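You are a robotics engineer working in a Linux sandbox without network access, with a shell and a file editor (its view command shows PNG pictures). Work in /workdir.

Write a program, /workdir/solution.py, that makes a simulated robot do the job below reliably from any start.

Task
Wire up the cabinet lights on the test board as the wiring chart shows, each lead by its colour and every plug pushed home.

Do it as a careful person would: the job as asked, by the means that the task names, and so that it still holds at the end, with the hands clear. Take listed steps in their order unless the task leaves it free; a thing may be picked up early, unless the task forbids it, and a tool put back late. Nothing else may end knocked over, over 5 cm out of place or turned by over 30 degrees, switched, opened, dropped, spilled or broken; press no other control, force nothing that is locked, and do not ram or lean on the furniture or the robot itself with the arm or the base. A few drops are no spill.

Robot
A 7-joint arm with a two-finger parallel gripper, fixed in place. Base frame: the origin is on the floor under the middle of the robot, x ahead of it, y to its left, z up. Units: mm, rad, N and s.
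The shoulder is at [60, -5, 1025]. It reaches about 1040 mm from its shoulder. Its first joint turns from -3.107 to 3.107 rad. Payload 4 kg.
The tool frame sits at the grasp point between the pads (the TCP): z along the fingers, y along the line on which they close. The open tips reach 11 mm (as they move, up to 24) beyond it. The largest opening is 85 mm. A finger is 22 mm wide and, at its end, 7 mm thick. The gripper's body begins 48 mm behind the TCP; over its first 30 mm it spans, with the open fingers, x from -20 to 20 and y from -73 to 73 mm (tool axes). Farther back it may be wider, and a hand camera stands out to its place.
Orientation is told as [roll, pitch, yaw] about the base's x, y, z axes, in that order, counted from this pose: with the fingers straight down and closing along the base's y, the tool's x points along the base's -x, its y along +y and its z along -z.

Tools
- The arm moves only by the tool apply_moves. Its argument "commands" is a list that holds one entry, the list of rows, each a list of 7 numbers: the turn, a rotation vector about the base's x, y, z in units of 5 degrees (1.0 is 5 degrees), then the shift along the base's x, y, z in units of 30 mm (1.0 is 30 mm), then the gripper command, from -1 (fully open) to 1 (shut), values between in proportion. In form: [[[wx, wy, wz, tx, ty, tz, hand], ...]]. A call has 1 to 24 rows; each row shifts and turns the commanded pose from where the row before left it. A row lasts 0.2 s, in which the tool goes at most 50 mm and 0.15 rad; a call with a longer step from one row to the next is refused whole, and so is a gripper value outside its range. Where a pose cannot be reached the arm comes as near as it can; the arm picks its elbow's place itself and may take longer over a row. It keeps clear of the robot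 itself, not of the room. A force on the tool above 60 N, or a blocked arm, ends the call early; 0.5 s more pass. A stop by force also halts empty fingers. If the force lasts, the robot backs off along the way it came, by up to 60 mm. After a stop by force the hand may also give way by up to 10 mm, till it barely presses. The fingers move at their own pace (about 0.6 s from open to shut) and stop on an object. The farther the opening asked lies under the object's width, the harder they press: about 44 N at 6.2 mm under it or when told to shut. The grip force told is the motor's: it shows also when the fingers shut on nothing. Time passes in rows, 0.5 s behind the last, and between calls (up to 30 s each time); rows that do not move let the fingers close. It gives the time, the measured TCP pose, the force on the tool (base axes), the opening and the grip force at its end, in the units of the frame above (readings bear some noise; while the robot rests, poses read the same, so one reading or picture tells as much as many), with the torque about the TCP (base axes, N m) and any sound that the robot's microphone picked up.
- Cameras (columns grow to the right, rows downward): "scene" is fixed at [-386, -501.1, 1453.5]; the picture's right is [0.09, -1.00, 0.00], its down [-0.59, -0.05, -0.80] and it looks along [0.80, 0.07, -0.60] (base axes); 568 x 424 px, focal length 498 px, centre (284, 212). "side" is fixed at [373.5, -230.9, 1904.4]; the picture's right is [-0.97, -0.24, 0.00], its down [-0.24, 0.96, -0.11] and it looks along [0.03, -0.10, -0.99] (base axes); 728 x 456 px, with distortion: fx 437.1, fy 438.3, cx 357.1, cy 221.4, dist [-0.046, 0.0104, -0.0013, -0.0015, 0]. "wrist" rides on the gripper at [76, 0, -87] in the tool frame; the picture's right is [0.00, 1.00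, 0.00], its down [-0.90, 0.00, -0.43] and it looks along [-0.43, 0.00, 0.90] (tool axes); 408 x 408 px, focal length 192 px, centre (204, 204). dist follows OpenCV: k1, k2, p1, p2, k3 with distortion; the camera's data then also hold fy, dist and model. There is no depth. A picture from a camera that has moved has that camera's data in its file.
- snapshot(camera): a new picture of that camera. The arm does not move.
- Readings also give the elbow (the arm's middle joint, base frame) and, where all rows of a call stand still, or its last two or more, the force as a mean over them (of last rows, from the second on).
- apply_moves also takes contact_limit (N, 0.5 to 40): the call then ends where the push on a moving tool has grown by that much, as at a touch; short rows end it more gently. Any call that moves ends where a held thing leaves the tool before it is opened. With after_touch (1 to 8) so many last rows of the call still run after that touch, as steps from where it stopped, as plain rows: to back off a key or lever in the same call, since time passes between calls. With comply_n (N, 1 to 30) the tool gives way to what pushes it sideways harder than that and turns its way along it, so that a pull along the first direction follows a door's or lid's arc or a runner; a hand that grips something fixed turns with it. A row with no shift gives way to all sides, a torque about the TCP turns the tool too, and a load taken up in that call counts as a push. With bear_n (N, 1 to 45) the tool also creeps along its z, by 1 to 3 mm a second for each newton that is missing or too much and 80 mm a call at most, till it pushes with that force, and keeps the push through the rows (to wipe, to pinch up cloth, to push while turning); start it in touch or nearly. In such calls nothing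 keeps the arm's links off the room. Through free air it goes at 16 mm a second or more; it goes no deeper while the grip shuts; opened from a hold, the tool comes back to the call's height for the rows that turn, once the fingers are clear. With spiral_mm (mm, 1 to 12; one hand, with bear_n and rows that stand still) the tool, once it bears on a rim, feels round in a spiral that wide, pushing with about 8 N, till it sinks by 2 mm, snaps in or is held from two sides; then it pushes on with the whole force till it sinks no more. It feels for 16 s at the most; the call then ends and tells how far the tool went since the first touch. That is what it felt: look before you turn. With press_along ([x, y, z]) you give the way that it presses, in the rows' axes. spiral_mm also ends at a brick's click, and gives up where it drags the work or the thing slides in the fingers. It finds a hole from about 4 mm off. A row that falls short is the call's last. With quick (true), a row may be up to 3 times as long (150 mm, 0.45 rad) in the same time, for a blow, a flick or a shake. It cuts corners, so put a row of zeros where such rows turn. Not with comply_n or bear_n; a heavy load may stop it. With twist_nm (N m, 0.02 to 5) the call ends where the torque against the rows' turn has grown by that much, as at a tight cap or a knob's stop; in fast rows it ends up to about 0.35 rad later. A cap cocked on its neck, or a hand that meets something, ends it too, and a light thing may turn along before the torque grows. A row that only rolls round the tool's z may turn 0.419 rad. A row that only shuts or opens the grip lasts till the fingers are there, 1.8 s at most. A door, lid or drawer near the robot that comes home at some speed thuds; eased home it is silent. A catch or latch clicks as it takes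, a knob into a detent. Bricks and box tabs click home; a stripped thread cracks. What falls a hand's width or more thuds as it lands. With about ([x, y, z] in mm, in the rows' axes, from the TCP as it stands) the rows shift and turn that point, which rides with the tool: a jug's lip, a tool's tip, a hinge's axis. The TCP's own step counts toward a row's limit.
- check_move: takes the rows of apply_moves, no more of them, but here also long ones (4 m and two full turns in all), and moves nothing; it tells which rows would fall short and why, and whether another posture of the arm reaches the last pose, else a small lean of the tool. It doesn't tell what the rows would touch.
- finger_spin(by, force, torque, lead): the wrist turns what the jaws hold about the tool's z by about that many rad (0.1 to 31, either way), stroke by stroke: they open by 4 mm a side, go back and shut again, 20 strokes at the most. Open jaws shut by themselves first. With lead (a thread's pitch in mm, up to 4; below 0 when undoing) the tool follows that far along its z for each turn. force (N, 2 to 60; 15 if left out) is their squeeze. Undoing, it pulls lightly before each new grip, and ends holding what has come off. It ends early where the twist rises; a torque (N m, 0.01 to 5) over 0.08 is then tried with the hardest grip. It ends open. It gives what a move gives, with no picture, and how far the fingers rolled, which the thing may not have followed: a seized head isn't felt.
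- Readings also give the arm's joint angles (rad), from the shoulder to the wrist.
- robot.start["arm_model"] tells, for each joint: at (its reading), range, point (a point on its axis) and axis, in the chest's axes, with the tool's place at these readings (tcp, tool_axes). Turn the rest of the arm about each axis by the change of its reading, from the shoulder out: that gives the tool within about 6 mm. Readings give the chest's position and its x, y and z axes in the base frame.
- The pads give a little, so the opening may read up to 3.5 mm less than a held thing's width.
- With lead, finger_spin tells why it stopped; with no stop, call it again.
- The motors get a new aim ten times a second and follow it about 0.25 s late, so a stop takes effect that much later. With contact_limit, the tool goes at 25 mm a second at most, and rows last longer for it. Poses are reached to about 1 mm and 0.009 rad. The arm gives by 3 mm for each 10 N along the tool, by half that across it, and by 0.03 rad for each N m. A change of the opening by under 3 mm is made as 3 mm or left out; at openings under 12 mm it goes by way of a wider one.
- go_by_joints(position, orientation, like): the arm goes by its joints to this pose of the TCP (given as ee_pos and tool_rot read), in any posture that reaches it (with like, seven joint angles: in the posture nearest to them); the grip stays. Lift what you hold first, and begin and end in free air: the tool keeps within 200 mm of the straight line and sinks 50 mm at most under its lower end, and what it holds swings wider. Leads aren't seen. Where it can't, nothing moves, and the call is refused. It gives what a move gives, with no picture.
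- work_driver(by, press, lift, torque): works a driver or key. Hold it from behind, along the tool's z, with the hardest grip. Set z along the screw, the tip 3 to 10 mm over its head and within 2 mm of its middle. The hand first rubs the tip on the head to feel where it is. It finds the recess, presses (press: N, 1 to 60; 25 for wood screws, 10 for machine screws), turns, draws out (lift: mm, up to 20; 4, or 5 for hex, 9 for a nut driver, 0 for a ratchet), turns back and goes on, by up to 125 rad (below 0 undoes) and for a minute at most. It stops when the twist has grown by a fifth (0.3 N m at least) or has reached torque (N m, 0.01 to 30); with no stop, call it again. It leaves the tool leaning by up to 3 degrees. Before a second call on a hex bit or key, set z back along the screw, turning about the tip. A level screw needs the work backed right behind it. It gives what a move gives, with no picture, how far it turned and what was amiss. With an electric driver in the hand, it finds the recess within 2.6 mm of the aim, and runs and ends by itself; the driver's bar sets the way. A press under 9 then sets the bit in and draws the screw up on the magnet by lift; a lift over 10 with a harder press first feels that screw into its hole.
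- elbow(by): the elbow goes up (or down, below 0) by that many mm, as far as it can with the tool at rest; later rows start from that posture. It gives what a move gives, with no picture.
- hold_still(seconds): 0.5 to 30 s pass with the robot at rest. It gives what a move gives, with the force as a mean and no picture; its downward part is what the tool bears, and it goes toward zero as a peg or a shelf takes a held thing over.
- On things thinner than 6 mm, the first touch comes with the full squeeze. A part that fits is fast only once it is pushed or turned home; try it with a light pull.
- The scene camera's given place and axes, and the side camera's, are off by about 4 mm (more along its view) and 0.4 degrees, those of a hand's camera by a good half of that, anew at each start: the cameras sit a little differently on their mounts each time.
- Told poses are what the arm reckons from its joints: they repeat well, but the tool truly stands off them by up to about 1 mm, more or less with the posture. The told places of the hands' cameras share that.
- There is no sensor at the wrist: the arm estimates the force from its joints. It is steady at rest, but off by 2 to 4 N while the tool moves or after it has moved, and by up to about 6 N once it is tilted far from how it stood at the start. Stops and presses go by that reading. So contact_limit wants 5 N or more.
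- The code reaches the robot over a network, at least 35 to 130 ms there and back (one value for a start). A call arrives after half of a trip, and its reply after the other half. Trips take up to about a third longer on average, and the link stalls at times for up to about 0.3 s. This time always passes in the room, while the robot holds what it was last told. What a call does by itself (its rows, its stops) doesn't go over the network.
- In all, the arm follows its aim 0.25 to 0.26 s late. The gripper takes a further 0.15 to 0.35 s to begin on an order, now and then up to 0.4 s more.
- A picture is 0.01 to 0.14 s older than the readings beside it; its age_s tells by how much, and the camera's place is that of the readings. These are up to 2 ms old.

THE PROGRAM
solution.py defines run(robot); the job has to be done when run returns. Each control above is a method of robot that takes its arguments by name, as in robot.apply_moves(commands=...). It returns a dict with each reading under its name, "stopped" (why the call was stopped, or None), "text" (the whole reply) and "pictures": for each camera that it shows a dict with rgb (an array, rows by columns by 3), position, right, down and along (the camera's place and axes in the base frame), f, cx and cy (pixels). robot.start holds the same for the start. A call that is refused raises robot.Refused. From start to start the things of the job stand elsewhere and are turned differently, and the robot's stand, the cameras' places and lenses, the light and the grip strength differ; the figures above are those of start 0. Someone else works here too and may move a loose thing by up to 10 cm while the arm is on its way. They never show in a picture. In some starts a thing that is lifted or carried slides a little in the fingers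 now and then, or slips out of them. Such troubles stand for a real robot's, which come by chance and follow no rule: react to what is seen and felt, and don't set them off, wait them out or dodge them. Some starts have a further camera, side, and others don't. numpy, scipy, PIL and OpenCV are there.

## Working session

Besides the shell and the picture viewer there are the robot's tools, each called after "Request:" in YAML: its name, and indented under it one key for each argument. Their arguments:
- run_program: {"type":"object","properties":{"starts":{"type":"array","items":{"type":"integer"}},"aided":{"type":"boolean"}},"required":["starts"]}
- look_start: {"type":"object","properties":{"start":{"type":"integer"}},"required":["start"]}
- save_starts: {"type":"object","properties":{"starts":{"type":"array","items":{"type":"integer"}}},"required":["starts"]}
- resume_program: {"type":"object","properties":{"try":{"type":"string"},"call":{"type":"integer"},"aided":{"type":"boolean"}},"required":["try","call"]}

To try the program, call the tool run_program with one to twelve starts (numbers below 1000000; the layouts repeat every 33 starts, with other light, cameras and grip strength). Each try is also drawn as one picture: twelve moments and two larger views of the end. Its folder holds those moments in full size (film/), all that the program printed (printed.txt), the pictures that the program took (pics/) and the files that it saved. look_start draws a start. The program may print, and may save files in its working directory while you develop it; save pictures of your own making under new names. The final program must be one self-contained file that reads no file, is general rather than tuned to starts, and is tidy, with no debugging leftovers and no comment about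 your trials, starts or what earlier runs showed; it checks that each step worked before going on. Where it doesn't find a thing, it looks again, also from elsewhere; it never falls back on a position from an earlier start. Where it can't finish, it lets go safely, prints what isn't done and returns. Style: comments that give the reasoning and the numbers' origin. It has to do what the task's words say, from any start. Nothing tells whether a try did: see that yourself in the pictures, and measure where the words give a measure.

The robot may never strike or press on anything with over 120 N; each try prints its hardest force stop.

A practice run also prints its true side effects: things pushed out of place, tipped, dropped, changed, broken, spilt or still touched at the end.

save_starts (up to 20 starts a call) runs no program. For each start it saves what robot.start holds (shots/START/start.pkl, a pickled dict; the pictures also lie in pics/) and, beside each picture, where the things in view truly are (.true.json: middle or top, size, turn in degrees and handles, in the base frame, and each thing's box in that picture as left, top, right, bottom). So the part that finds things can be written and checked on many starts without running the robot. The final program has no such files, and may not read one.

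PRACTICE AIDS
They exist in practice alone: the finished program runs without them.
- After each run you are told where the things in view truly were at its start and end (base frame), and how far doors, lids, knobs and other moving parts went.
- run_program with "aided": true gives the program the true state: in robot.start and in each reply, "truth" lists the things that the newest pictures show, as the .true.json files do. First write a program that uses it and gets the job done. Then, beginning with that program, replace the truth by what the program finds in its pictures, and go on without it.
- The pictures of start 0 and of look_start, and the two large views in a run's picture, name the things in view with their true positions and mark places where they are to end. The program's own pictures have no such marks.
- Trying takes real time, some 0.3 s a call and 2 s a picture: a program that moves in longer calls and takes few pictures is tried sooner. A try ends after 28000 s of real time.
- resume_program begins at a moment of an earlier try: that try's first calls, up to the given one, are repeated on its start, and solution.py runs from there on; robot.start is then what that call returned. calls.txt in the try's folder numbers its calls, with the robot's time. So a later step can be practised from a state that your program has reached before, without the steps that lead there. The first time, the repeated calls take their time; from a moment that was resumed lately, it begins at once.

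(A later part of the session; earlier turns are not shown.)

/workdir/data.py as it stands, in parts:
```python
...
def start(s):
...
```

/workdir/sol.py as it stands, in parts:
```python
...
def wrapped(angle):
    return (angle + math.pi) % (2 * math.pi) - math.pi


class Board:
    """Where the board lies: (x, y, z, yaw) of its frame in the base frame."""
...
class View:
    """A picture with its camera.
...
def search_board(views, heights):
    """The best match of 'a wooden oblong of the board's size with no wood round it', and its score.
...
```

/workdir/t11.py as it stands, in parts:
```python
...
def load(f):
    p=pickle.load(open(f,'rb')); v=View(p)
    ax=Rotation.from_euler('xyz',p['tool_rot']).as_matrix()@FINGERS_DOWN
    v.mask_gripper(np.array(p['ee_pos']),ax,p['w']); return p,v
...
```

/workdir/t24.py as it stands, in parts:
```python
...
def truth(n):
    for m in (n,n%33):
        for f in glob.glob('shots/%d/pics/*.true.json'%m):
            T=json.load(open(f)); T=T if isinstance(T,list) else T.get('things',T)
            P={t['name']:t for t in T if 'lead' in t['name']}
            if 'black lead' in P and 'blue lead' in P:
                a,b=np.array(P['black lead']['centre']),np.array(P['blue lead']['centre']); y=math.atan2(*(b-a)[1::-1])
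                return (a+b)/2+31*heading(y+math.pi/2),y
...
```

```bash
cd /workdir && cp final_v3.py solution.py && for d in runs/029_*; do echo $d; grep FAULT $d/log.txt; done
```

```text
runs/029_start1
runs/029_start13
FAULT drop at [296.  24.  51.]
FAULT slide [-1.93  0.13  5.82]
FAULT drop at [145. -56.  29.]
FAULT slide [-3.11 -0.05  5.7 ]
FAULT drop at [292. -57.  52.]
FAULT board [ 25.31 -49.88   0.    -0.06]
runs/029_start18
runs/029_start25
FAULT drop at [297.  16.  52.]
FAULT drop at [-12. -65.  52.]
FAULT drop at [168. -57.  43.]
FAULT board [15.69 11.97  0.    0.05]
FAULT slide [-1.76 -0.08 -2.12]
FAULT slide [-4.28 -0.09 -0.56]
runs/029_start29
runs/029_start7
FAULT drop at [ 41. -57.  44.]
FAULT drop at [217. -71.  53.]
FAULT slide [-2.09  0.11  4.1 ]
FAULT slide [-1.9   0.11  5.29]
FAULT drop at [238. -57.  38.]
FAULT board [ 49.26 -37.1    0.    -0.07]
```

```bash
cd /workdir && for s in 1 18 29; do echo == $s; cut -c1-200 runs/029_start$s/log.txt; done; head -12 runs/029_start7/log.txt | cut -c1-200
```

```text
== 1
search_board  -> (Board[-640. -700.  820.   50.], 0.2)
  [1] apply t5.1 [ 695.8 -319.9  259.5] F [ 0.3 -0.5  1.3] w 85.3 q [-1.6  0.1  0.   1.6 -0.   1.4 -1.5] 
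  [2] go_by t18.1 [1243.2 -392.6  259.7] F [0.6 2.1 1.6] w 85.3 q [ 0.7  0.3  0.9  1.5  2.9 -1.4  0.2] 
  [3] pic 1 find_board
search_board  -> (Board[ 570.  -450.   560.  -137.5], 0.42)
  [4] pic 2 find_board
search_board  -> (Board[-640. -700.  820.   50.], 0.2)
  [5] apply t29.2 [-223.  -406.2  519.7] F [-0.3 -2.1  1.6] w 85.3 q [ 0.7  0.3  0.9  1.5  2.9 -1.4  0.2] 
  [6] go_by t32.0 [-326.7 -700.1  519.7] F [-0.1 -0.   2.1] w 85.3 q [ 1.5  0.3  0.9  1.5  3.  -1.4  0.2] 
  [7] pic 3 find_board
search_board  -> (Board[ 570. -450.  560. -140.], 0.4)
  [8] pic 4 find_board
search_board  -> (Board[-640. -700.  820.   50.], 0.2)
  [9] apply t44.7 [-295.8 -713.1  519.7] F [ 0.4 -1.   1.3] w 85.3 q [ 1.4  0.3  0.9  1.5  2.9 -1.4  0.2] 
  [13] go_by t53.5 [ -163.1 -1087.4   635.9] F [-0.2  0.8  0.3] w 85.3 q [ 1.9 -0.   0.7  2.3  1.3 -0.9 -1.8] the arm was blocked (hand on something outside); the commanded pose is
  [14] pic 5 find_board
search_board  -> (Board[ 570. -450.  560. -140.], 0.4)
  [15] pic 6 find_board
search_board  -> (Board[-640. -700.  820.   50.], 0.2)
find_board () RAISED Setback('a move was refused: row 1 steps farther than a row can; nothing moved')
== 18
search_board  -> (Board[660.  220.  640.   -7.5], 0.2)
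  [1] apply t6.2 [-429.8 -748.6  440.1] F [ 1.7 -0.4 -0.1] w 85.2 q [-1.4  0.4  0.1  1.3 -0.   1.5 -1.7] 
  [2] go_by t17.6 [-169.6 -244.5  440.2] F [ 0.7  0.2 -0.1] w 85.2 q [ 0.7  0.3  0.9  1.5  2.9 -1.4  0.2] 
  [3] pic 1 find_board
search_board  -> (Board[ 560.  -490.   560.  -132.5], 0.39)
  [4] pic 2 find_board
search_board  -> (Board[660.  220.  640.   -7.5], 0.2)
  [5] apply t29.1 [-293.3 -404.5  519. ] F [-1.8 -0.3  0.8] w 85.2 q [ 0.7  0.3  0.9  1.5  2.9 -1.4  0.2] 
  [6] go_by t31.9 [-423.5 -688.8  520. ] F [0.7 2.  0.8] w 85.2 q [ 1.4  0.3  0.8  1.5  3.  -1.4  0.2] 
  [7] pic 3 find_board
search_board  -> (Board[ 560. -500.  560. -130.], 0.36)
  [8] pic 4 find_board
search_board  -> (Board[660.  220.  640.   -7.5], 0.2)
  [9] apply t42.0 [-460.8 -675.5  519.8] F [0.7 2.1 0.9] w 85.2 q [ 1.4  0.3  0.8  1.5  2.9 -1.4  0.2] 
  [13] go_by t50.5 [ -378.5 -1061.8   617.6] F [ 3.2  8.7 -5. ] w 82.8 q [ 1.8 -0.   0.6  2.2  1.5 -1.  -1.9] the arm was blocked (hand on something outside); the commanded pose is
  [14] pic 5 find_board
search_board  -> (Board[ 560. -500.  560. -130.], 0.36)
  [15] pic 6 find_board
search_board  -> (Board[660.  220.  640.   -7.5], 0.2)
find_board () RAISED Setback('a move was refused: row 1 steps farther than a row can; nothing moved')
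== 29
search_board  -> (Board[-420. -220. 1000.   40.], 0.2)
  [1] apply t5.5 [ 192.8 -363.9   79.6] F [-0.2  0.1 -0.4] w 85.2 q [-1.8  0.2  0.   1.5 -0.   1.4 -1.3] 
  [2] go_by t16.7 [ 815.3 -397.1   80.2] F [1.5 1.  1. ] w 85.2 q [ 0.7  0.3  0.9  1.5  2.9 -1.4  0.2] 
  [3] pic 1 find_board
search_board  -> (Board[ 760.  -290.   560.  -137.5], 0.4)
  [4] pic 2 find_board
search_board  -> (Board[-420. -220. 1000.   40.], 0.2)
  [5] apply t27.4 [  25.4 -416.2  519. ] F [-1.5 -1.3  0.9] w 85.2 q [ 0.6  0.3  0.9  1.5  2.9 -1.4  0.2] 
  [6] go_by t30.1 [ -79.1 -710.   519.9] F [-1.8  0.4 -0.7] w 85.2 q [ 1.5  0.3  0.9  1.5  2.9 -1.4  0.2] 
  [7] pic 3 find_board
search_board  -> (Board[ 760. -290.  560. -135.], 0.39)
  [8] pic 4 find_board
search_board  -> (Board[-420. -220. 1000.   40.], 0.2)
  [9] apply t42.8 [-110.1 -705.3  520. ] F [-2.3  0.7 -1.2] w 85.2 q [ 1.4  0.3  0.9  1.5  2.9 -1.5  0.2] 
  [13] go_by t58.4 [-109.7 -841.3  602.2] F [0.7 0.1 2. ] w 85.2 q [ 1.7  0.  -0.1  1.9 -2.1 -1.3 -0.3] the arm was blocked; the commanded pose is now the measured one
  [14] pic 5 find_board
search_board  -> (Board[ 760.  590.  820. -130.], 0.41)
  [15] pic 6 find_board
search_board  -> (Board[-420. -220. 1000.   40.], 0.2)
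find_board () RAISED Setback('a move was refused: row 1 steps farther than a row can; nothing moved')
search_board  -> (Board[-400. -550.  840.   70.], 0.2)
  [1] apply t5.2 [ 305.8 -487.8  240.6] F [0.3 0.6 0.8] w 85.2 q [-1.3  0.3  0.   1.4 -0.   1.5 -1.8] 
  [2] go_by t17.6 [ 810.7 -620.5  239.9] F [ 1.1  0.4 -0.9] w 85.2 q [ 0.6  0.3  0.9  1.5  2.9 -1.4  0.2] 
  [3] pic 1 find_board
search_board  -> (Board[ 660. -330.  560. -135.], 0.53)
  [4] pic 2 find_board
search_board  -> (Board[-400. -550.  840.   70.], 0.2)
  [5] apply t27.8 [ -92.1 -374.3  519.9] F [-0.8 -0.8 -0.9] w 85.2 q [ 0.6  0.3  0.9  1.5  2.9 -1.4  0.2] 
  [6] go_by t30.5 [-209.  -663.6  520. ] F [-0.1 -0.6 -0.6] w 85.2 q [ 1.4  0.3  0.9  1.5  2.9 -1.4  0.2] 
  [7] pic 3 find_board
search_board  -> (Board[ 710. -330.  560. -150.], 0.47)
  [8] pic 4 find_board
```

```bash
cd /workdir && cat lg.sh; grep -n "FAULT slide" runs/029_start25/log.txt; n=$(grep -n "FAULT slide" runs/029_start25/log.txt | tail -1 | cut -d: -f1); sed -n "$((n-50)),$((n+75))p" runs/029_start25/log.txt | cut -c1-190 | sed 's/ q \[.*\]//'
```

```text
#!/bin/bash
grep -E "^(feel_height|search_plug|push_home|inspect|connect|grip|measure_plug|bring|insert|set_down|tow|plan_grip|reseat|survey|recover|read_wiring|FAULT)" runs/$1/log.txt | sed -E 's/ RAISED (Setback|BoardMoved)/ !/; s/ dip-?0 / /g; s/ tilt90//g; s/ +/ /g; s/Plug\(//g' | grep -E "^(search_plug|push_home|tow|reseat|feel|FAULT)| !|^plan_grip.*None" | sed -E 's/^search_plug \((\w+)\) ->/\1/; s/ err\[.*//; s/^push_home ->/ push/' | cut -c1-${2:-110} | tr '\n' '|' | sed -E 's/\|(yellow|blue|red|black)/\n\1/g'; echo
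410:FAULT slide [-1.76 -0.08 -2.12]
520:FAULT slide [-4.28 -0.09 -0.56]
grip (Plug([-193.2  -77.7    6. ] az53 dip0 m0.91) err[-0.5  0.6 -0.3] -0 tilt90, 12.0, 0.0, 28.0) -> None
  [273] apply t576.4 [-190.9  -78.5   71.5] F [ 2.2  1.4 -0.3] w 12.0 
  [274] apply t579.3 [-135.8  -59.8   71.7] F [ 1.  -0.5 -1.3] w 12.0 
  [275] pic 68 bring
   TRUE in hand [-3.6  0.2 19.4] board [-135.9  -56.3   52.3] tilt 90 yaw 0
fit_board  -> (Board[ 331.86 -450.42  760.74 -139.24], [], 0.6, 2)
  [276] apply t582.4 [-81.3 -60.   56.9] F [0.1 0.1 0.4] w 12.0 
bring  -> None
  [277] apply t583.7 [-79.8 -52.7  39.4] F [ 0.5 -0.   0.4] w 12.0 
  [278] apply t584.5 [-82.2 -52.9  39.7] F [ 1.3  0.7 -0.3] w 12.0 
  [279] apply t585.3 [-81.  -53.   39.2] F [ 0.6  0.5 -0.4] w 12.0 
  [280] apply t589.7 [-80.7 -35.5  39.5] F [ 1.7 -0.5 -0.1] w 12.0 stopped in row 19: the force on the tool changed by as much as was ask heard: snap
push_home  -> -0.33
  [281] apply t591.5 [-80.9 -35.   39.9] F [0.8 0.6 0.4] w 28.0 
  [282] apply t592.6 [-81.1 -35.6  95.1] F [-0.7  1.4  0.6] w 28.0 
insert  -> None
  [283] apply t593.8 [-80.5  59.8  85.8] F [-0.4  0.1  1.2] w 28.0 
  [284] pic 69 inspect
fit_board  -> (Board[ 331.64 -451.34  760.74 -139.25], [], 0.8, 0)
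fit_plug Plug([-80.9 -33.7  20. ] az-0 dip0 m0.92) err[-1.4 -0.1 -0.3] -1 tilt90
inspect (2) -> Plug([-81.  -33.7  20. ] az0 dip0 m0.00) err[-1.4 -0.1 -0.3] -0 tilt90
connect (2) -> None
  [285] apply t596.4 [-349.4   46.1  171.5] F [-0.4  1.   0. ] w 28.0 
  [286] pic 70 search_plug
fit_board  -> (Board[ 331.93 -451.45  760.74 -139.25], [], 0.82, 0)
loose_plugs  -> (Plug([-444.2   71.3    6. ] az0 dip-0 m0.77) err[-1.9  1.6 -0.3] 0 tilt90, Plug([-388.1   71.3    6. ] az0 dip-0 m0.77) err[-1.8  0.8 -0.3] -0 tilt90)
search_plug (black) -> Plug([-388.1   71.3    6. ] az0 dip-0 m0.77) err[-1.8  0.8 -0.3] -0 tilt90
  [287] apply t599.9 [-294.    70.1   88.6] F [-0.1  0.5  0.4] w 28.0 
  [288] pic 71 measure_plug
loose_plugs  -> (Plug([-442.    71.7    6. ] az2 dip-0 m0.84) err[-1.6 -0.5 -0.3] 2 tilt90, Plug([-386.2   71.4    6. ] az1 dip-0 m0.84) err[-1.7 -1.  -0.3] 1 tilt90)
  [289] apply t603.5 [-385.6   69.4   67.6] F [-0.1  1.8 -0.5] w 28.0 
  [290] pic 72 measure_plug
loose_plugs  -> (Plug([-387.    70.7    6. ] az0 dip-0 m0.86) err[-2.4 -0.2 -0.3] -0 tilt90, Plug([-442.8   70.7    6. ] az1 dip-0 m0.85) err[-2.5  0.3 -0.3] 1 tilt90)
fit_plug Plug([-387.    71.4    4.9] az-0 dip-3 m0.84) err[-1.8 -0.3 -1.3] -0 tilt90
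measure_plug  -> (Plug([-387.    70.7    6. ] az0 dip-0 m0.86) err[-2.4 -0.2 -0.3] -0 tilt90, view)
plan_grip  -> (0, 0.0, 28.0)
  [291] apply t607.1 [-387.2   68.8   67.4] F [-0.1  1.3 -0.5] w 28.0 
  [292] apply t609.4 [-386.8   68.2   24.7] F [0.  0.8 1.2] w 28.0 
  [293] apply t611.4 [-387.6   68.4   25.4] F [0.3 1.3 0.1] w 12.0 
grip (Plug([-387.    70.7    6. ] az0 dip-0 m0.86) err[-2.4 -0.2 -0.3] -0 tilt90, 12.0, 0.0, 28.0) -> None
  [294] apply t613.8 [-387.4   68.5   72.2] F [ 0.5  0.7 -1.2] w 12.0 
  [295] apply t618.0 [-387.2  -22.8   70.2] F [-0.2  0.8 -0.7] w 12.0 
  [296] apply t620.9 [-357.8  -72.2   71.5] F [-0.1  1.8 -0.9] w 12.0 
  [297] apply t632.9 [-72.2 -71.9  71.5] F [ 0.7  1.5 -0.4] w 12.0 
  [298] apply t634.1 [-64.4 -58.7  71.9] F [-0.2  0.3 -1.3] w 12.0 
  [299] pic 73 bring
   TRUE in hand [-3.8  0.  19.6] board [-64.4 -54.7  52.3] tilt 90 yaw 0
fit_board  -> (Board[ 331.27 -450.29  760.74 -139.24], [], 0.53, 2)
  [300] apply t637.3 [-119.4  -60.    56. ] F [-0.2  0.1 -0.2] w 12.0 
bring  -> None
FAULT slide [-4.28 -0.09 -0.56]
  [301] apply t638.6 [-118.7  -54.2   39.4] F [0.5 0.1 0. ] w 12.0 
  [302] apply t639.3 [-118.8  -54.5   39.3] F [ 1.1  0.1 -0.6] w 12.0 
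  [303] apply t643.2 [-119.8  -41.7   40.2] F [ 0.3 -1.2  2.5] w 12.0 stopped in row 16: the force on the tool changed by as much as was ask
  [304] apply t645.6 [-119.8  -41.9   39.9] F [-0.1 -2.3  2.1] w 12.0 stopped in row 10: the force on the tool changed by as much as was ask
push_home  -> 4.39
  [305] apply t647.8 [-119.8  -42.    39.9] F [0.6 0.7 0.3] w 28.0 
  [306] apply t649.0 [-119.9  -40.9   94.4] F [ 1.6 -0.2  0. ] w 28.0 
insert  -> None
  [307] apply t650.2 [-117.5   58.4   86.8] F [ 0.6 -0.7  0.1] w 28.0 
  [308] pic 74 inspect
fit_board  -> (Board[ 332.36 -451.73  760.74 -139.26], [], 0.87, 0)
fit_plug Plug([-116.7  -36.8   20. ] az-2 dip-0 m0.63) err[ 5.4 -0.8 12.7] -2 tilt87
  [309] apply t652.4 [-39.1  59.2  87.4] F [-0.  -0.4 -0.7] w 28.0 
  [310] pic 75 inspect
fit_board  -> (Board[ 334.   -449.48  760.74 -139.27], [], 0.83, 0)
fit_plug Plug([-114.   -38.3    8.6] az-2 dip5 m0.66) err[ 3.2 -0.8  1.6] -2 tilt87
inspect (1) RAISED Setback("the plug isn't in its socket")
recover  -> None
  [311] apply t654.9 [-119.3  -24.6  171.7] F [ 1.9  0.8 -1.2] w 28.0 
  [312] pic 76 search_plug
fit_board  -> (Board[ 332.73 -450.28  760.74 -139.23], [], 0.82, 1)
loose_plugs  -> (Plug([-311.6  -54.4    6. ] az50 dip-0 m0.82) err[ 0.2  1.4 -0.3] 1 tilt90, Plug([-117.   -42.3    6. ] az-1 dip0 m0.66) err[-1.   0.6 -1.3] -1 tilt87)
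search_plug (black) -> Plug([-311.6  -54.4    6. ] az50 dip-0 m0.82) err[ 0.2  1.4 -0.3] 1 tilt90
  [313] apply t658.7 [-371.3 -128.5   86.7] F [-0.4  1.1  0.7] w 28.0 
  [314] pic 77 measure_plug
loose_plugs  -> (Plug([-310.6  -54.9    6. ] az48 dip-0 m0.81) err[-1.   1.1 -0.3] -1 tilt90)
  [315] apply t661.6 [-308.3  -55.9   67.6] F [-0.2 -0.1 -0.6] w 28.0 
  [316] pic 78 measure_plug
loose_plugs  -> (Plug([-309.5  -53.6    6. ] az49 dip-0 m0.79) err[-0.9 -0.6 -0.3] -0 tilt90)
fit_plug Plug([-310.4  -53.     3.6] az50 dip-3 m0.78) err[ 0.1 -0.4 -2.6] 0 tilt90
measure_plug  -> (Plug([-309.5  -53.6    6. ] az49 dip-0 m0.79) err[-0.9 -0.6 -0.3] -0 tilt90, view)
plan_grip  -> (0, 0.0, 28.0)
  [317] apply t664.6 [-308.6  -54.4   69.4] F [-0.5  0.4 -0.8] w 28.0 
  [318] apply t665.4 [-307.   -55.3   67.5] F [0.7 0.1 0. ] w 28.0 
  [319] apply t666.2 [-309.1  -54.7   68.1] F [ 0.4  0.5 -0.7] w 28.0 
  [320] apply t668.5 [-307.1  -54.6   25.2] F [-0.2 -0.2 -0.1] w 28.0 
  [321] apply t670.3 [-307.   -54.7   25.3] F [-0.2 -0.1 -0.1] w 12.0 
grip (Plug([-309.5  -53.6    6. ] az49 dip-0 m0.79) err[-1.9  1.4 -0.3] -0 tilt90, 12.0, 0.0, 28.0) -> None
  [322] apply t672.7 [-307.1  -54.7   71.8] F [-0.4  0.9 -0.8] w 12.0 
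  [323] apply t678.6 [-174.5  -59.3   70.9] F [ 0.1  0.  -0.4] w 12.0 
  [324] pic 79 bring
   TRUE in hand [-3.8  0.4 19.6] board [-175.   -55.5   51.3] tilt 89 yaw 0
fit_board  -> (Board[ 331.97 -450.81  760.74 -139.22], [], 0.57, 1)
  [325] apply t681.7 [-119.   -60.2   55.6] F [ 0.1  0.7 -0.3] w 12.0 
bring  -> None
  [326] apply t683.0 [-118.4  -52.    39.9] F [0.3 0.2 0.1] w 12.0 
  [327] apply t683.7 [-119.4  -52.9   39.3] F [-0.3  0.6 -0.4] w 12.0 
  [328] apply t684.5 [-119.3  -52.3   39.4] F [-0.3  0.7 -1.1] w 12.0 
  [329] apply t688.9 [-119.2  -35.9   39.6] F [-0.7 -1.1  0.2] w 12.0 stopped in row 19: the force on the tool changed by as much as was ask heard: sna
push_home  -> 0.56
  [330] apply t690.7 [-118.5  -35.3   39.6] F [-0.3 -0.2 -0.2] w 28.0 
  [331] apply t691.8 [-118.7  -34.8   95.2] F [-0.5  1.6 -0.4] w 28.0 
insert  -> None
  [332] apply t693.0 [-118.1   57.6   86.3] F [1.  0.6 0.3] w 28.0 
  [333] pic 80 inspect
fit_board  -> (Board[ 331.88 -451.62  760.74 -139.24], [], 0.82, 0)
fit_plug Plug([-117.4  -35.8   20. ] az-4 dip-0 m0.47) err[-3.  -2.1 -0.3] -5 tilt89
  [334] apply t695.0 [-39.6  58.4  87.9] F [-0.8  1.6 -1.2] w 28.0 
  [335] pic 81 inspect
fit_board  -> (Board[ 334.21 -449.33  760.74 -139.26], [], 0.85, 0)
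fit_plug Plug([-113.7  -35.4   24.1] az-5 dip-9 m0.50) err[-2.2 -2.7  4.2] -5 tilt89
inspect (1) RAISED Setback("the plug isn't in its socket")
recover  -> None
  [336] apply t698.3 [-117.8  -22.3  170.5] F [ 0.5  0.6 -0.3] w 28.0 
  [337] pic 82 search_plug
fit_board  -> (Board[ 332.99 -450.6   760.74 -139.28], [], 0.82, 0)
loose_plugs  -> ()
  [338] apply t701.8 [ -58.9 -114.   170.7] F [0.8 1.1 0.3] w 28.0 
  [339] pic 83 search_plug
fit_board  -> (Board[ 333.09 -449.43  760.74 -139.31], [], 0.77, 1)
loose_plugs  -> ()
  [340] apply t707.7 [-329.8   26.5  170.3] F [ 1.2  0.7 -0.4] w 28.0 
  [341] pic 84 search_plug
fit_board  -> (Board[ 332.32 -450.77  760.74 -139.35], [], 0.81, 0)
loose_plugs  -> ()
```

```bash
cd /workdir && python - <<'E'
import glob,re,collections
C=collections.Counter()
for f in sorted(glob.glob('runs/0[12]*/log.txt')):
    L=open(f).read().split('\n')
    for i,l in enumerate(L):
        m=re.match(r'push_home +-> (\S+)',l)
        if not m: continue
        s=float(m[1]); j=i-1; snap=False; n=0
        while j>i-5 and L[j].startswith('  ['):
            if 'snap' in L[j]: snap=True
            j-=1
        b='<2' if s<2 else '2-6.8' if s<6.8 else '>6.8'
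        C[b,snap]+=1
        if (b=='<2')!=snap: print(f[5:-8],i,s,snap)
print(C)
print(collections.Counter(re.findall(r'heard:.*',''.join(open(f).read() for f in glob.glob('runs/0*/log.txt')))))
import pickle; s=pickle.load(open('shots/0/start.pkl','rb')); print([k for k in s])
E
python - <<'E'
import cv2,glob,numpy as np
ims=[cv2.imread(sorted(glob.glob('/workdir/runs/029_start%d/film/*.png'%s))[-1]) for s in (1,18,29)]
cv2.imwrite('/workdir/v/a.png',np.hstack(ims))
E
```

```text
012_start12 58 1.69 False
012_start12 477 -0.13 False
012_start12 515 -0.0498 False
012_start12 554 0.53 False
012_start12 615 0.92 False
012_start12 700 0.88 False
012_start20 56 1.19 False
012_start20 97 1.89 False
012_start20 134 -0.9 False
012_start20 175 0.25 False
012_start20 216 1.14 False
012_start20 255 0.17 False
012_start20 296 -0.19 False
012_start20 335 0.86 False
012_start21 60 1.37 False
012_start21 100 0.85 False
012_start21 140 0.21 False
012_start21 178 0.61 False
012_start21 218 0.79 False
012_start21 380 -0.59 False
012_start21 422 1.7 False
012_start21 556 -0.71 False
012_start22 60 0.99 False
012_start22 101 1.14 False
012_start22 168 -0.3 False
012_start22 338 0.28 False
012_start22 379 0.56 False
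012_start22 418 0.62 False
012_start22 468 1.64 False
012_start23 60 1.12 False
012_start23 473 0.0048 False
012_start23 512 -0.68 False
012_start23 553 -0.32 False
012_start23 946 0.29 False
012_start31 84 0.77 False
012_start31 126 -1.02 False
012_start31 166 0.39 False
012_start31 253 0.46 False
012_start31 291 0.24 False
012_start31 332 1.13 False
012_start31 383 0.41 False
013_start45 352 2.12 True
014_start40 348 2.1 True
015_start34 140 4.73 True
015_start34 224 1.39 False
015_start42 329 -4.2 False
029_start13 307 -2.89 False
029_start13 670 0.64 False
029_start25 419 1.58 False
029_start7 678 1.17 False
Counter({('<2', True): 220, ('<2', False): 47, ('>6.8', False): 23, ('2-6.8', False): 6, ('2-6.8', True): 3})
Counter({'heard: snap': 223})
['stopped', 'text', 'clock', 'ee_pos', 'tool_rot', 'contact_force', 'ft_torque', 'gripper_width', 'finger_force', 'joint angles', 'elbow', 'chest position', 'chest axes', 'pictures', 'arm_model']
```

View /workdir/v/a.png

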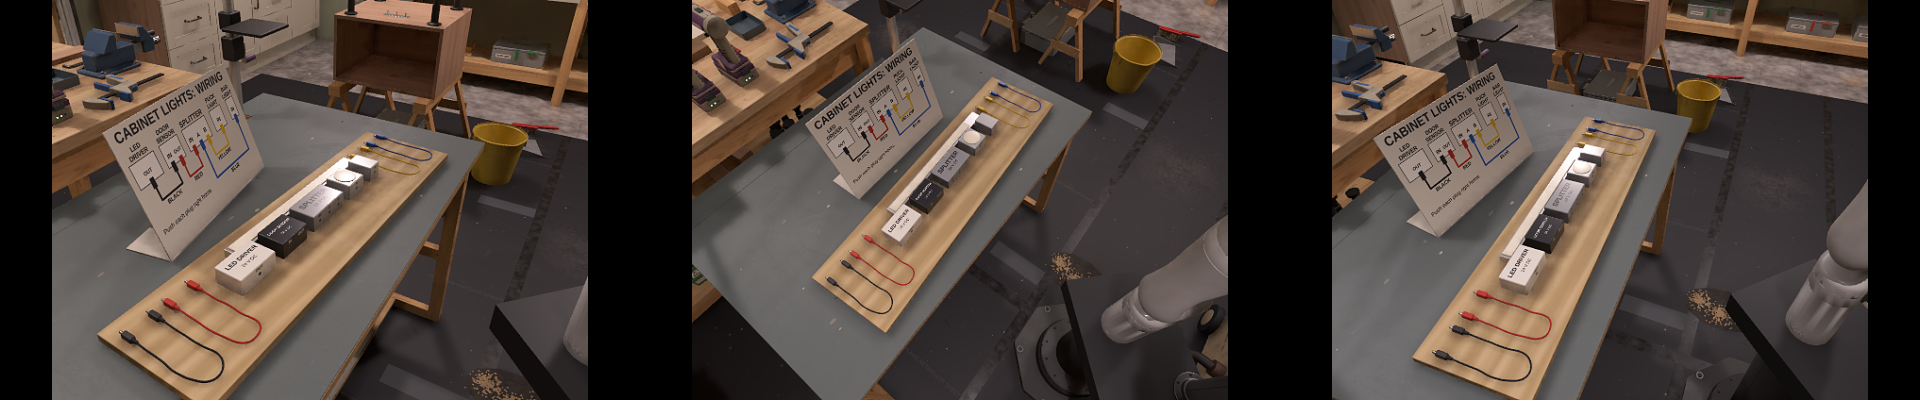

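```bash
cd /workdir && python - <<'E'
import glob,re
for f in sorted(glob.glob('runs/01[3-9]*/log.txt')+glob.glob('runs/02*/log.txt')):
    L=open(f).read().split('\n')
    for i,l in enumerate(L):
        m=re.match(r'push_home +-> (\S+)',l)
        if not m: continue
        s=float(m[1]); j=i-1; snap=False
        while j>i-5 and L[j].startswith('  ['):
            if 'snap' in L[j]: snap=True
            j-=1
        if s<6.8 and (not snap or s>2):
            nxt=[x for x in L[i:i+25] if x.startswith(('inspect','fit_plug'))][:3]
            print(f[5:-8],i,s,snap,[x[:45] for x in L[max(0,i-12):i] if 'FAULT' in x or 'grip (' in x]); [print('      ',x[:110]) for x in nxt]
E
grep -B1 -A1 -m2 "snap" runs/029_start7/log.txt | cut -c1-260; python - <<'E'
import pickle; s=pickle.load(open('/workdir/shots/0/start.pkl','rb')); print(s['text'][:1500])
E
```

```text
013_start45 352 2.12 True []
       fit_plug Plug([-118.5  -32.4   20. ] az-2 dip-0 m0.72) err[ 1.2 -0.8 -0.3] -2 tilt90
       inspect (1) -> Plug([-119.   -32.4   20. ] az0 dip0 m0.00) err[ 1.2 -0.3 -0.3] 0 tilt90
       fit_plug Plug([-270.2 -107.4    7.4] az69 dip1 m0.74) err[-2.1  0.8  1.1] 0 tilt90
013_start62 183 2.63 False []
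       fit_plug Plug([ 26.9 -38.3  20. ] az-0 dip0 m0.88) err[0.4 0.2 1.4] -180 tilt94
       inspect (4) -> Plug([ 26.  -38.3  20. ] az0 dip0 m0.00) err[0.4 1.  1.4] -180 tilt94
       fit_plug Plug([ 26.8 -33.9  20. ] az-1 dip-0 m0.89) err[-0.  -0.2  1.4] 180 tilt95
014_start40 75 4.99 False []
       fit_plug Plug([ 63.3 -37.9  20. ] az-0 dip0 m0.92) err[0.1 0.5 0.7] -0 tilt93
       fit_plug Plug([ 65.2 -38.3  17.5] az-0 dip-5 m0.89) err[-0.5  0.4 -1.7] -0 tilt93
       inspect (5) -> Plug([ 64.  -38.3  20. ] az0 dip0 m0.00) err[-0.4  1.6  0.7] 0 tilt93
014_start40 348 2.1 True []
       fit_plug Plug([-118.7  -32.8   20. ] az-0 dip0 m0.77) err[ 0.  -0.5 -0.3] -0 tilt91
       inspect (1) -> Plug([-119.   -32.8   20. ] az0 dip0 m0.00) err[ 0.  -0.2 -0.3] 0 tilt91
       fit_plug Plug([-308.3  -59.     8.1] az50 dip-1 m0.72) err[-0.8  0.2  1.9] -1 tilt90
014_start61 318 4.84 False []
       fit_plug Plug([-118.6  -36.6   20. ] az-1 dip-0 m0.81) err[-0.3 -0.  -1.1] -0 tilt91
       fit_plug Plug([-118.7  -37.7   19.7] az-1 dip-3 m0.81) err[-0.8  0.1 -1.3] -0 tilt91
       inspect (1) -> Plug([-119.   -37.7   20. ] az0 dip0 m0.00) err[-0.8  0.4 -1.1] 1 tilt91
015_start34 140 4.73 True ['FAULT slide [ 4.53  0.08 -2.01]']
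       fit_plug Plug([145.6 -34.   20. ] az-0 dip0 m0.92) err[-1.  -0.7  1.1] 0 tilt93
       inspect (6) -> Plug([146. -34.  20.] az0 dip0 m0.00) err[-1.  -1.1  1.1] 0 tilt93
       fit_plug Plug([387.4  72.5   3.8] az-1 dip3 m0.82) err[ 0.9 -1.1 -2.1] -1 tilt90
015_start34 224 1.39 False ['FAULT slide [-0.34  0.09  1.68]']
       fit_plug Plug([234.7 -37.   20. ] az-2 dip-0 m0.82) err[-0.5 -1.   1.1] -1 tilt93
       fit_plug Plug([235.3 -37.7  17. ] az-3 dip-0 m0.79) err[-0.7 -1.3 -1.9] -1 tilt93
       inspect (7) -> Plug([236.  -37.7  20. ] az0 dip0 m0.00) err[-0.8 -2.   1.1] 1 tilt93
015_start42 329 -4.2 False ['FAULT slide [-4.25 -0.08 -4.22]']
       inspect (7) RAISED BoardMoved("the board isn't where it was")
029_start13 307 -2.89 False []
       inspect (7) RAISED BoardMoved("the board isn't where it was")
029_start13 670 0.64 False ['grip (Plug([146.  -37.3  20. ] az0 dip0 m0.00']
       fit_plug Plug([145.6 -34.   20. ] az1 dip0 m0.91) err[ 0.7 -0.3  0.1] 1 tilt89
       inspect (6) -> Plug([146. -34.  20.] az0 dip0 m0.00) err[ 0.7 -0.7  0.1] -0 tilt89
       fit_plug Plug([235.  -33.3  20. ] az-1 dip0 m0.89) err[0.9 0.1 0.1] -0 tilt90
029_start25 419 1.58 False ['FAULT slide [-1.76 -0.08 -2.12]']
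       fit_plug Plug([-11.1 -37.5  20. ] az-1 dip0 m0.88) err[-1.1 -0.   0.7] -1 tilt93
       fit_plug Plug([-12.5 -38.4  18.9] az-1 dip-5 m0.89) err[-1.5  0.1 -0.2] -1 tilt93
       inspect (3) -> Plug([-12.  -38.4  20. ] az0 dip0 m0.00) err[-1.5 -0.4  0.7] 1 tilt93
029_start25 524 4.39 False ['FAULT slide [-4.28 -0.09 -0.56]']
       fit_plug Plug([-116.7  -36.8   20. ] az-2 dip-0 m0.63) err[ 5.4 -0.8 12.7] -2 tilt87
       fit_plug Plug([-114.   -38.3    8.6] az-2 dip5 m0.66) err[ 3.2 -0.8  1.6] -2 tilt87
       inspect (1) RAISED Setback("the plug isn't in its socket")
029_start7 265 5.97 False ['FAULT slide [-1.9   0.11  5.29]']
       fit_plug Plug([ 30.6 -42.1  20. ] az14 dip0 m0.84) err[ 2.2 -0.8 12.5] -1 tilt82
       fit_plug Plug([ 31.6 -44.4   6.4] az15 dip6 m0.88) err[ 0.  -0.4 -1.2] -0 tilt82
       inspect (4) RAISED Setback("the plug isn't in its socket")
029_start7 309 2.98 False []
       fit_plug Plug([ 28.3 -38.5  20. ] az3 dip0 m0.89) err[ 0.2 -0.5  0.5] -1 tilt91
       fit_plug Plug([ 28.3 -39.   18. ] az3 dip-1 m0.87) err[-0.2 -0.5 -1.5] -1 tilt91
       inspect (4) -> Plug([ 26. -39.  20.] az0 dip0 m0.00) err[-0.1  1.7  0.5] -4 tilt91
029_start7 678 1.17 False ['grip (Plug([146.  -37.4  20. ] az0 dip0 m0.00']
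       fit_plug Plug([145.7 -34.3  20. ] az1 dip0 m0.91) err[-0.1 -0.8  0.7] 1 tilt90
       inspect (6) -> Plug([146.  -34.3  20. ] az0 dip0 m0.00) err[-0.1 -1.1  0.7] 0 tilt90
       fit_plug Plug([235.  -33.3  20. ] az-1 dip0 m0.88) err[ 0.7 -0.2  0.7] -0 tilt90
  [86] apply t247.1 [ 63.9 -51.7  39.5] F [-0.9 -1.9  0.3] w 12.0 q [-1.2  0.9 -0.7  1.6 -2.5 -0.9 -0.5] 
  [87] apply t252.0 [ 64.9 -33.8  39.6] F [-0.1 -3.3 -0.6] w 12.0 q [-1.2  0.9 -0.7  1.5 -2.5 -1.  -0.5] stopped in row 21: the force on the tool changed by as much as was ask heard: snap
push_home  -> -0.83
--
  [132] apply t319.9 [146.1 -56.6  40.8] F [-0.5 -2.5  0.5] w 12.0 q [-1.4  0.8 -0.7  1.7 -2.4 -0.8 -0.4] 
  [133] apply t324.6 [146.4 -38.1  38.4] F [ 0.5  3.6 -3.9] w 12.0 q [-1.4  0.9 -0.7  1.6 -2.4 -0.8 -0.4] stopped in row 20: the force on the tool changed by as much as was ask heard: snap
push_home  -> -1.23
clock: 0.0
ee_pos: [424.4, -160.1, 1090.5]
tool_rot: [0.0, -0.002, 0.0]
contact_force: [0.0, 0.0, 0.0]
ft_torque: [0.0, 0.0, 0.0]
gripper_width: 85.3
finger_force: 0.2
joint angles: [0.079, 0.222, 0.639, 1.501, -0.133, 1.463, -2.58]
elbow: [156.1, 0.8, 1434.9]
chest position: [-0.1, -0.1, 1024.7]
chest axes: [[1.0, 0.0, 0.0], [0.0, 1.0, 0.0], [0.0, 0.0, 1.0]]
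```

```bash
cd /workdir && cat > t27.py <<'E'
from t24 import *
# side camera and start wrist picture as further sources for the rough board pose
for d in sorted(glob.glob('shots/*'),key=lambda d:int(d[6:]))[int(sys.argv[1])::4]:
    n=int(d[6:]); s=pickle.load(open(d+'/start.pkl','rb')); o,y=truth(n); t=Board([*o[:2],761,y])
    b,sc=search_board([View(s['pictures']['side'])],np.arange(560.,1001,20))
    sh=np.array(s['arm_model']['point'][0])[:2]+s['chest position'][:2]
    print(n,'%.2f'%sc,(b.origin-t.origin).round(),round(math.degrees(wrapped(b.yaw-y))),'bearing board %.2f hand %.2f'%(math.atan2(*(o[:2]-sh)[::-1]),math.atan2(*(np.array(s['ee_pos'][:2])-sh)[::-1])),flush=True)
E
nproc; for i in 0 1 2 3; do python t27.py $i > o$i.txt & done; wait; sort -n o[0-3].txt | awk '{printf "%s | ", $0; if (NR%2==0) print ""}'
```

```text
2
0 0.92 [-2.  0. -1.] 0 bearing board -0.87 hand -0.41 | 1 0.91 [ 5.  0. -1.] 1 bearing board -0.88 hand -1.59 | 
2 0.86 [-1.  4. -1.] -1 bearing board -0.85 hand -0.29 | 3 0.90 [ -2.  -5. -21.] 0 bearing board 0.89 hand 0.85 | 
4 0.87 [ -2.  -7. -21.] -1 bearing board -0.81 hand -1.35 | 5 0.80 [ 2.  7. -1.] -1 bearing board 0.03 hand 0.31 | 
6 0.94 [  9.   4. -21.] 0 bearing board -0.35 hand -1.13 | 7 0.86 [  6.  -2. -21.] 0 bearing board -0.70 hand -1.33 | 
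8 0.84 [  8.  -0. -21.] 1 bearing board -1.01 hand -1.00 | 9 0.92 [-10.  -5.  -1.] 0 bearing board -0.06 hand 0.32 | 
10 0.92 [ -3.   3. -21.] 0 bearing board -0.90 hand -1.22 | 11 0.86 [-2.  4. -1.] -1 bearing board -0.90 hand -1.19 | 
12 0.91 [  1.   2. -21.] 1 bearing board 1.02 hand 1.13 | 13 0.85 [-5.  6. -1.] 0 bearing board 0.01 hand -0.48 | 
14 0.92 [ -1. -14.  -1.] 0 bearing board -0.90 hand -0.03 | 15 0.90 [ -4.  -5. -21.] 1 bearing board -0.92 hand -1.66 | 
16 0.87 [-3. -5. -1.] 0 bearing board -0.95 hand -1.54 | 17 0.88 [  4.  -6. -21.] 1 bearing board -0.82 hand -1.56 | 
18 0.89 [-0.  5. -1.] 1 bearing board -0.91 hand -1.41 | 19 0.95 [ 3. -3. -1.] 0 bearing board -0.85 hand -1.30 | 
20 0.86 [ -3.  -7. -21.] 0 bearing board -0.89 hand -0.13 | 21 0.92 [  2.   5. -21.] -1 bearing board -0.89 hand -1.61 | 
22 0.95 [-3.  5. -1.] 0 bearing board -1.07 hand -1.44 | 23 0.88 [-7.  9. -1.] 1 bearing board -0.39 hand 0.19 | 
24 0.93 [  5.  -2. -21.] -1 bearing board -1.03 hand -0.39 | 25 0.95 [ 7.  3. -1.] -1 bearing board -1.03 hand -1.11 | 
26 0.95 [  6.   6. -21.] 0 bearing board -0.82 hand 0.04 | 27 0.83 [-10.  -6. -21.] -1 bearing board -0.73 hand -0.09 | 
28 0.86 [-0. -5. -1.] 1 bearing board -1.00 hand -1.13 | 29 0.91 [ 0. 10. -1.] -2 bearing board -0.95 hand -1.83 | 
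30 0.86 [-3.  5. -1.] 0 bearing board -0.74 hand -0.55 | 31 0.80 [  6.  -4. -21.] 1 bearing board -0.82 hand -0.89 | 
32 0.93 [ -0.  -3. -21.] 0 bearing board -0.85 hand -0.89 | 30277 0.95 [-3. -5. -1.] 0 bearing board -0.95 hand -0.94 | 
400001 0.92 [-2. -0. -1.] -1 bearing board -1.01 hand -0.31 | 400102 0.83 [  8.  -7. -21.] 0 bearing board -0.90 hand -1.04 | 
400203 0.86 [  1.  12. -41.] 1 bearing board 1.02 hand 0.42 | 400304 0.84 [ -1. -14. -21.] 0 bearing board -0.90 hand -0.45 | 
400405 0.88 [-3.  5. -1.] 0 bearing board -0.95 hand -0.63 | 400506 0.91 [ -0.  -5. -21.] 1 bearing board -0.91 hand -1.43 | 
400607 0.90 [  7.   3. -21.] 0 bearing board -0.89 hand -1.52 | 400708 0.84 [  7.  -5. -21.] 0 bearing board -1.07 hand -1.64 | 
400809 0.84 [ 25.   8. -41.] -1 bearing board -1.03 hand -1.60 | 400910 0.84 [-4.  6. -1.] 0 bearing board -0.82 hand -0.40 | 
401011 0.91 [10.  5. -1.] 0 bearing board -1.00 hand -1.58 | 401112 0.89 [ -3.  -5. -21.] 0 bearing board -0.74 hand -1.47 | 
401213 0.93 [ -0.   7. -21.] 0 bearing board -0.85 hand -1.29 | 401314 0.87 [ 5.  0. -1.] 1 bearing board -0.88 hand -0.08 | 
401415 0.84 [-2.  5. -1.] 0 bearing board 0.89 hand 0.58 | 401516 0.95 [ 2. -3. -1.] -1 bearing board 0.03 hand -0.90 | 
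401617 0.80 [-4. -2. -1.] 0 bearing board -0.70 hand -1.10 | 401718 0.85 [  0.  -5. -21.] 0 bearing board -0.06 hand 0.52 | 
401819 0.91 [ -2.   4. -21.] -1 bearing board -0.90 hand -0.36 | 401920 0.97 [-5. -4. -1.] 0 bearing board 0.01 hand -0.65 | 
402021 0.86 [ -4.  -5. -21.] 1 bearing board -0.92 hand -0.12 | 402122 0.87 [ 4.  4. -1.] 1 bearing board -0.82 hand -0.06 | 
402223 0.80 [ 13.   8. -21.] 0 bearing board -0.85 hand -1.19 | 402324 0.92 [  2.   5. -21.] 1 bearing board -0.89 hand -0.38 | 
402425 0.90 [ 3. -1. -1.] 1 bearing board -0.39 hand -0.62 | 402526 0.90 [-3. -8. -1.] -1 bearing board -1.03 hand -1.02 | 
402627 0.76 [-10.  -6. -21.] 2 bearing board -0.73 hand -0.45 | 402728 0.93 [ 1.  1. -1.] 1 bearing board -0.95 hand -1.14 | 
402829 0.92 [-4.  6. -1.] 1 bearing board -0.82 hand -1.24 | 402930 0.96 [-2.  0. -1.] 0 bearing board -0.87 hand -0.91 | 
403031 0.85 [-1. -6. -1.] 2 bearing board -0.85 hand -1.67 | 403132 0.86 [ 8.  3. -1.] -1 bearing board -0.81 hand -1.53 | 
403233 0.92 [ -1.   4. -21.] 0 bearing board -0.35 hand 0.02 | 403334 0.72 [  8. -10. -21.] -1 bearing board -1.01 hand -0.39 | 
403435 0.81 [ 17.   3. -41.] 0 bearing board -0.90 hand -0.89 | 403536 0.89 [11.  2. -1.] 1 bearing board 1.02 hand 1.32 | 
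403637 0.90 [-1.  6. -1.] 0 bearing board -0.90 hand -1.29 | 403738 0.82 [  7.  -5. -21.] 0 bearing board -0.95 hand -1.46 | 
403839 0.83 [ -0.  -5. -21.] 1 bearing board -0.91 hand -0.69 | 403940 0.89 [ -3.  -7. -21.] 0 bearing board -0.89 hand -1.37 | 
```

```bash
cd /workdir && for s in 7 13; do echo == $s; grep -n -E "inspect \(6\)|FAULT|connect \(|fit_plug Plug\(\[14[4-8]" runs/029_start$s/log.txt | cut -c1-120 | awk '!/connect/ || NR<30' | head -34; done; sed -n 664,680p runs/029_start7/log.txt | sed 's/ q \[[^]]*\]//' | cut -c1-150; sed -n 285,309p runs/029_start13/log.txt | sed 's/ q \[[^]]*\]//' | cut -c1-150
```

```text
== 7
105:FAULT drop at [ 41. -57.  44.]
151:connect (5) -> None
173:FAULT drop at [217. -71.  53.]
209:FAULT slide [-2.09  0.11  4.1 ]
229:fit_plug Plug([146.1 -34.1  20. ] az-0 dip0 m0.92) err[ 0.6 -0.1  1.5] -0 tilt94
230:inspect (6) -> Plug([146.  -34.1  20. ] az0 dip0 m0.00) err[ 0.6 -0.   1.5] 0 tilt94
231:connect (6) -> None
260:FAULT slide [-1.9   0.11  5.29]
342:connect (4) -> None
368:FAULT drop at [238. -57.  38.]
414:connect (7) -> None
415:FAULT board [ 49.26 -37.1    0.    -0.07]
502:connect (3) -> None
541:connect (2) -> None
584:connect (1) -> None
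625:connect (0) -> None
631:connect (0) -> None
637:connect (1) -> None
643:connect (2) -> None
649:connect (3) -> None
655:connect (4) -> None
661:connect (5) -> None
665:fit_plug Plug([146.1 -37.1  20. ] az2 dip0 m0.91) err[ 0.8 -0.4  0.7] 1 tilt90
669:fit_plug Plug([146.3 -37.4  19.9] az2 dip-2 m0.91) err[ 0.9 -0.5  0.6] 1 tilt90
670:inspect (6) -> Plug([146.  -37.4  20. ] az0 dip0 m0.00) err[ 0.9 -0.1  0.7] -1 tilt90
686:fit_plug Plug([145.7 -34.3  20. ] az1 dip0 m0.91) err[-0.1 -0.8  0.7] 1 tilt90
687:inspect (6) -> Plug([146.  -34.3  20. ] az0 dip0 m0.00) err[-0.1 -1.1  0.7] 0 tilt90
688:connect (6) -> None
694:connect (7) -> None
734:fit_plug Plug([145.8 -34.4  20. ] az1 dip0 m0.91) err[-0.2 -1.2  0.7] 1 tilt90
735:inspect (6) -> Plug([146.  -34.4  20. ] az0 dip0 m0.00) err[-0.2 -1.3  0.7] 0 tilt90
== 13
73:FAULT drop at [296.  24.  51.]
122:connect (5) -> None
149:FAULT slide [-1.93  0.13  5.82]
176:FAULT drop at [145. -56.  29.]
209:FAULT slide [-3.11 -0.05  5.7 ]
231:fit_plug Plug([145.7 -33.8  20. ] az-0 dip0 m0.92) err[-0.2  0.1 -0.9] -0 tilt88
232:inspect (6) -> Plug([146.  -33.8  20. ] az0 dip0 m0.00) err[-0.2 -0.1 -0.9] 0 tilt88
233:connect (6) -> None
272:connect (4) -> None
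293:FAULT drop at [292. -57.  52.]
403:connect (7) -> None
447:connect (3) -> None
484:connect (2) -> None
527:connect (1) -> None
528:FAULT board [ 25.31 -49.88   0.    -0.06]
616:connect (0) -> None
622:connect (0) -> None
628:connect (1) -> None
634:connect (2) -> None
640:connect (3) -> None
646:connect (4) -> None
652:connect (5) -> None
656:fit_plug Plug([146.8 -37.2  20. ] az3 dip0 m0.92) err[ 0.5 -0.1  0.1] 0 tilt89
660:fit_plug Plug([146.1 -37.3  21.1] az3 dip-2 m0.91) err[ 0.6 -0.2  1.2] 0 tilt89
661:inspect (6) -> Plug([146.  -37.3  20. ] az0 dip0 m0.00) err[0.5 0.  0.1] -3 tilt89
678:fit_plug Plug([145.6 -34.   20. ] az1 dip0 m0.91) err[ 0.7 -0.3  0.1] 1 tilt89
679:inspect (6) -> Plug([146. -34.  20.] az0 dip0 m0.00) err[ 0.7 -0.7  0.1] -0 tilt89
680:connect (6) -> None
686:connect (7) -> None
726:fit_plug Plug([145.7 -33.9  20. ] az1 dip0 m0.92) err[1.1 0.1 0.1] 1 tilt89
727:inspect (6) -> Plug([146.  -33.9  20. ] az0 dip0 m0.00) err[ 1.1 -0.2  0.1] 0 tilt89
fit_board  -> (Board[ 493.62 -368.51  761.73 -134.87], [], 0.83, 0)
fit_plug Plug([146.1 -37.1  20. ] az2 dip0 m0.91) err[ 0.8 -0.4  0.7] 1 tilt90
  [374] apply t754.0 [64.9 58.4 87. ] F [-0.1 -2.3 -0.1] w 27.6 
  [375] pic 91 inspect
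fit_board  -> (Board[ 494.06 -368.6   761.73 -134.86], [], 0.9, 0)
fit_plug Plug([146.3 -37.4  19.9] az2 dip-2 m0.91) err[ 0.9 -0.5  0.6] 1 tilt90
inspect (6) -> Plug([146.  -37.4  20. ] az0 dip0 m0.00) err[ 0.9 -0.1  0.7] -1 tilt90
  [376] apply t755.9 [146.1 -40.4  95.1] F [-0.9 -2.   0.7] w 27.6 
  [377] apply t756.6 [146.2 -39.   81.6] F [-0.1 -2.1  1.9] w 27.6 
  [378] apply t758.4 [146.2 -39.   81.5] F [-0.2 -2.1  1.8] w 21.6 
  [379] apply t759.2 [146.1 -38.8  81.6] F [-0.1 -1.6  1.5] w 21.6 
  [380] apply t761.5 [145.  -39.8  38.8] F [-0.4 -1.8  0.6] w 21.6 
  [381] apply t763.4 [146.2 -40.1  38.9] F [ 1.3 -2.8  0.1] w 12.0 
grip (Plug([146.  -37.4  20. ] az0 dip0 m0.00) err[ 0.9 -0.1  0.7] 0 tilt90, 12.0, 0.0, 22) -> None
  [382] apply t766.2 [146.1 -36.7  39.1] F [ 0.6 -4.7  1.1] w 12.0 stopped in row 11: the force on the tool changed by as much as was ask
push_home  -> 1.17
  [383] apply t767.9 [145.5 -35.8  38.9] F [-0.3 -2.3  1.5] w 27.9 
measure_plug  -> (Plug([274.2 -67.1   6. ] az-58 dip0 m0.87) err[-1.   0.6  0.1] 0 tilt90, view)
plan_grip  -> (0, 0.0, 28.0)
  [165] apply t349.9 [272.8 -67.9  68.6] F [-0.6  1.4 -1.2] w 28.0 
  [166] apply t352.3 [272.2 -68.   24.9] F [-1.   1.3 -0.6] w 28.0 
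  [167] apply t354.4 [272.3 -68.   24.8] F [-0.9  1.2 -0.5] w 12.0 
grip (Plug([274.2 -67.1   6. ] az-58 dip0 m0.87) err[-0.1  0.   0.1] -1 tilt90, 12.0, 0.0, 28.0) -> None
  [168] apply t356.8 [272.  -67.3  71.3] F [ 0.6  0.8 -0.8] w 12.0 
  [169] apply t359.4 [292.  -59.6  70.8] F [-1.4  0.2 -1.6] w 12.0 
FAULT drop at [292. -57.  52.]
  [170] apply t361.3 [291.7 -59.7  70.5] F [-1.2  0.  -1.6] w 24.0 
  [171] apply t363.3 [291.7 -59.7  70.5] F [-1.3  0.3 -1.5] w 12.8 
  [172] apply t364.1 [291.  -59.1  71.6] F [-1.4  0.4 -1.6] w 12.8 
  [173] pic 35 bring
   TRUE in hand [-2.   1.5 29.7] board [289.4 -57.   41.9] tilt 118 yaw 1
fit_board  -> (Board[534.66   5.27 761.08 -89.94], [], 0.83, 1)
  [174] apply t367.3 [235.1 -59.7  55.5] F [ 0.6  0.6 -1.4] w 12.8 
bring  -> None
  [175] apply t368.7 [234.8 -51.6  39.4] F [-1.2  0.1  3.2] w 12.4 
  [176] apply t369.5 [236.7 -52.3  39.4] F [-1.   0.   2.3] w 12.0 
  [177] apply t370.3 [236.3 -51.9  39. ] F [-0.7  0.1  3.4] w 12.0 
  [178] apply t374.3 [236.7 -41.   37.9] F [ 0.5 -1.1  1.4] w 12.0 stopped in row 17: the force on the tool changed by as much as was ask
  [179] apply t377.7 [237.5 -32.   36.8] F [  0.9 -18.3   1.8] w 12.0 
  [180] apply t378.5 [235.5 -31.9  37.8] F [ 1.  -2.3 -0.4] w 12.0 
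push_home  -> -2.89
  [181] apply t380.4 [235.6 -30.7  38.7] F [-0.3  0.9 -0.6] w 28.0 
```

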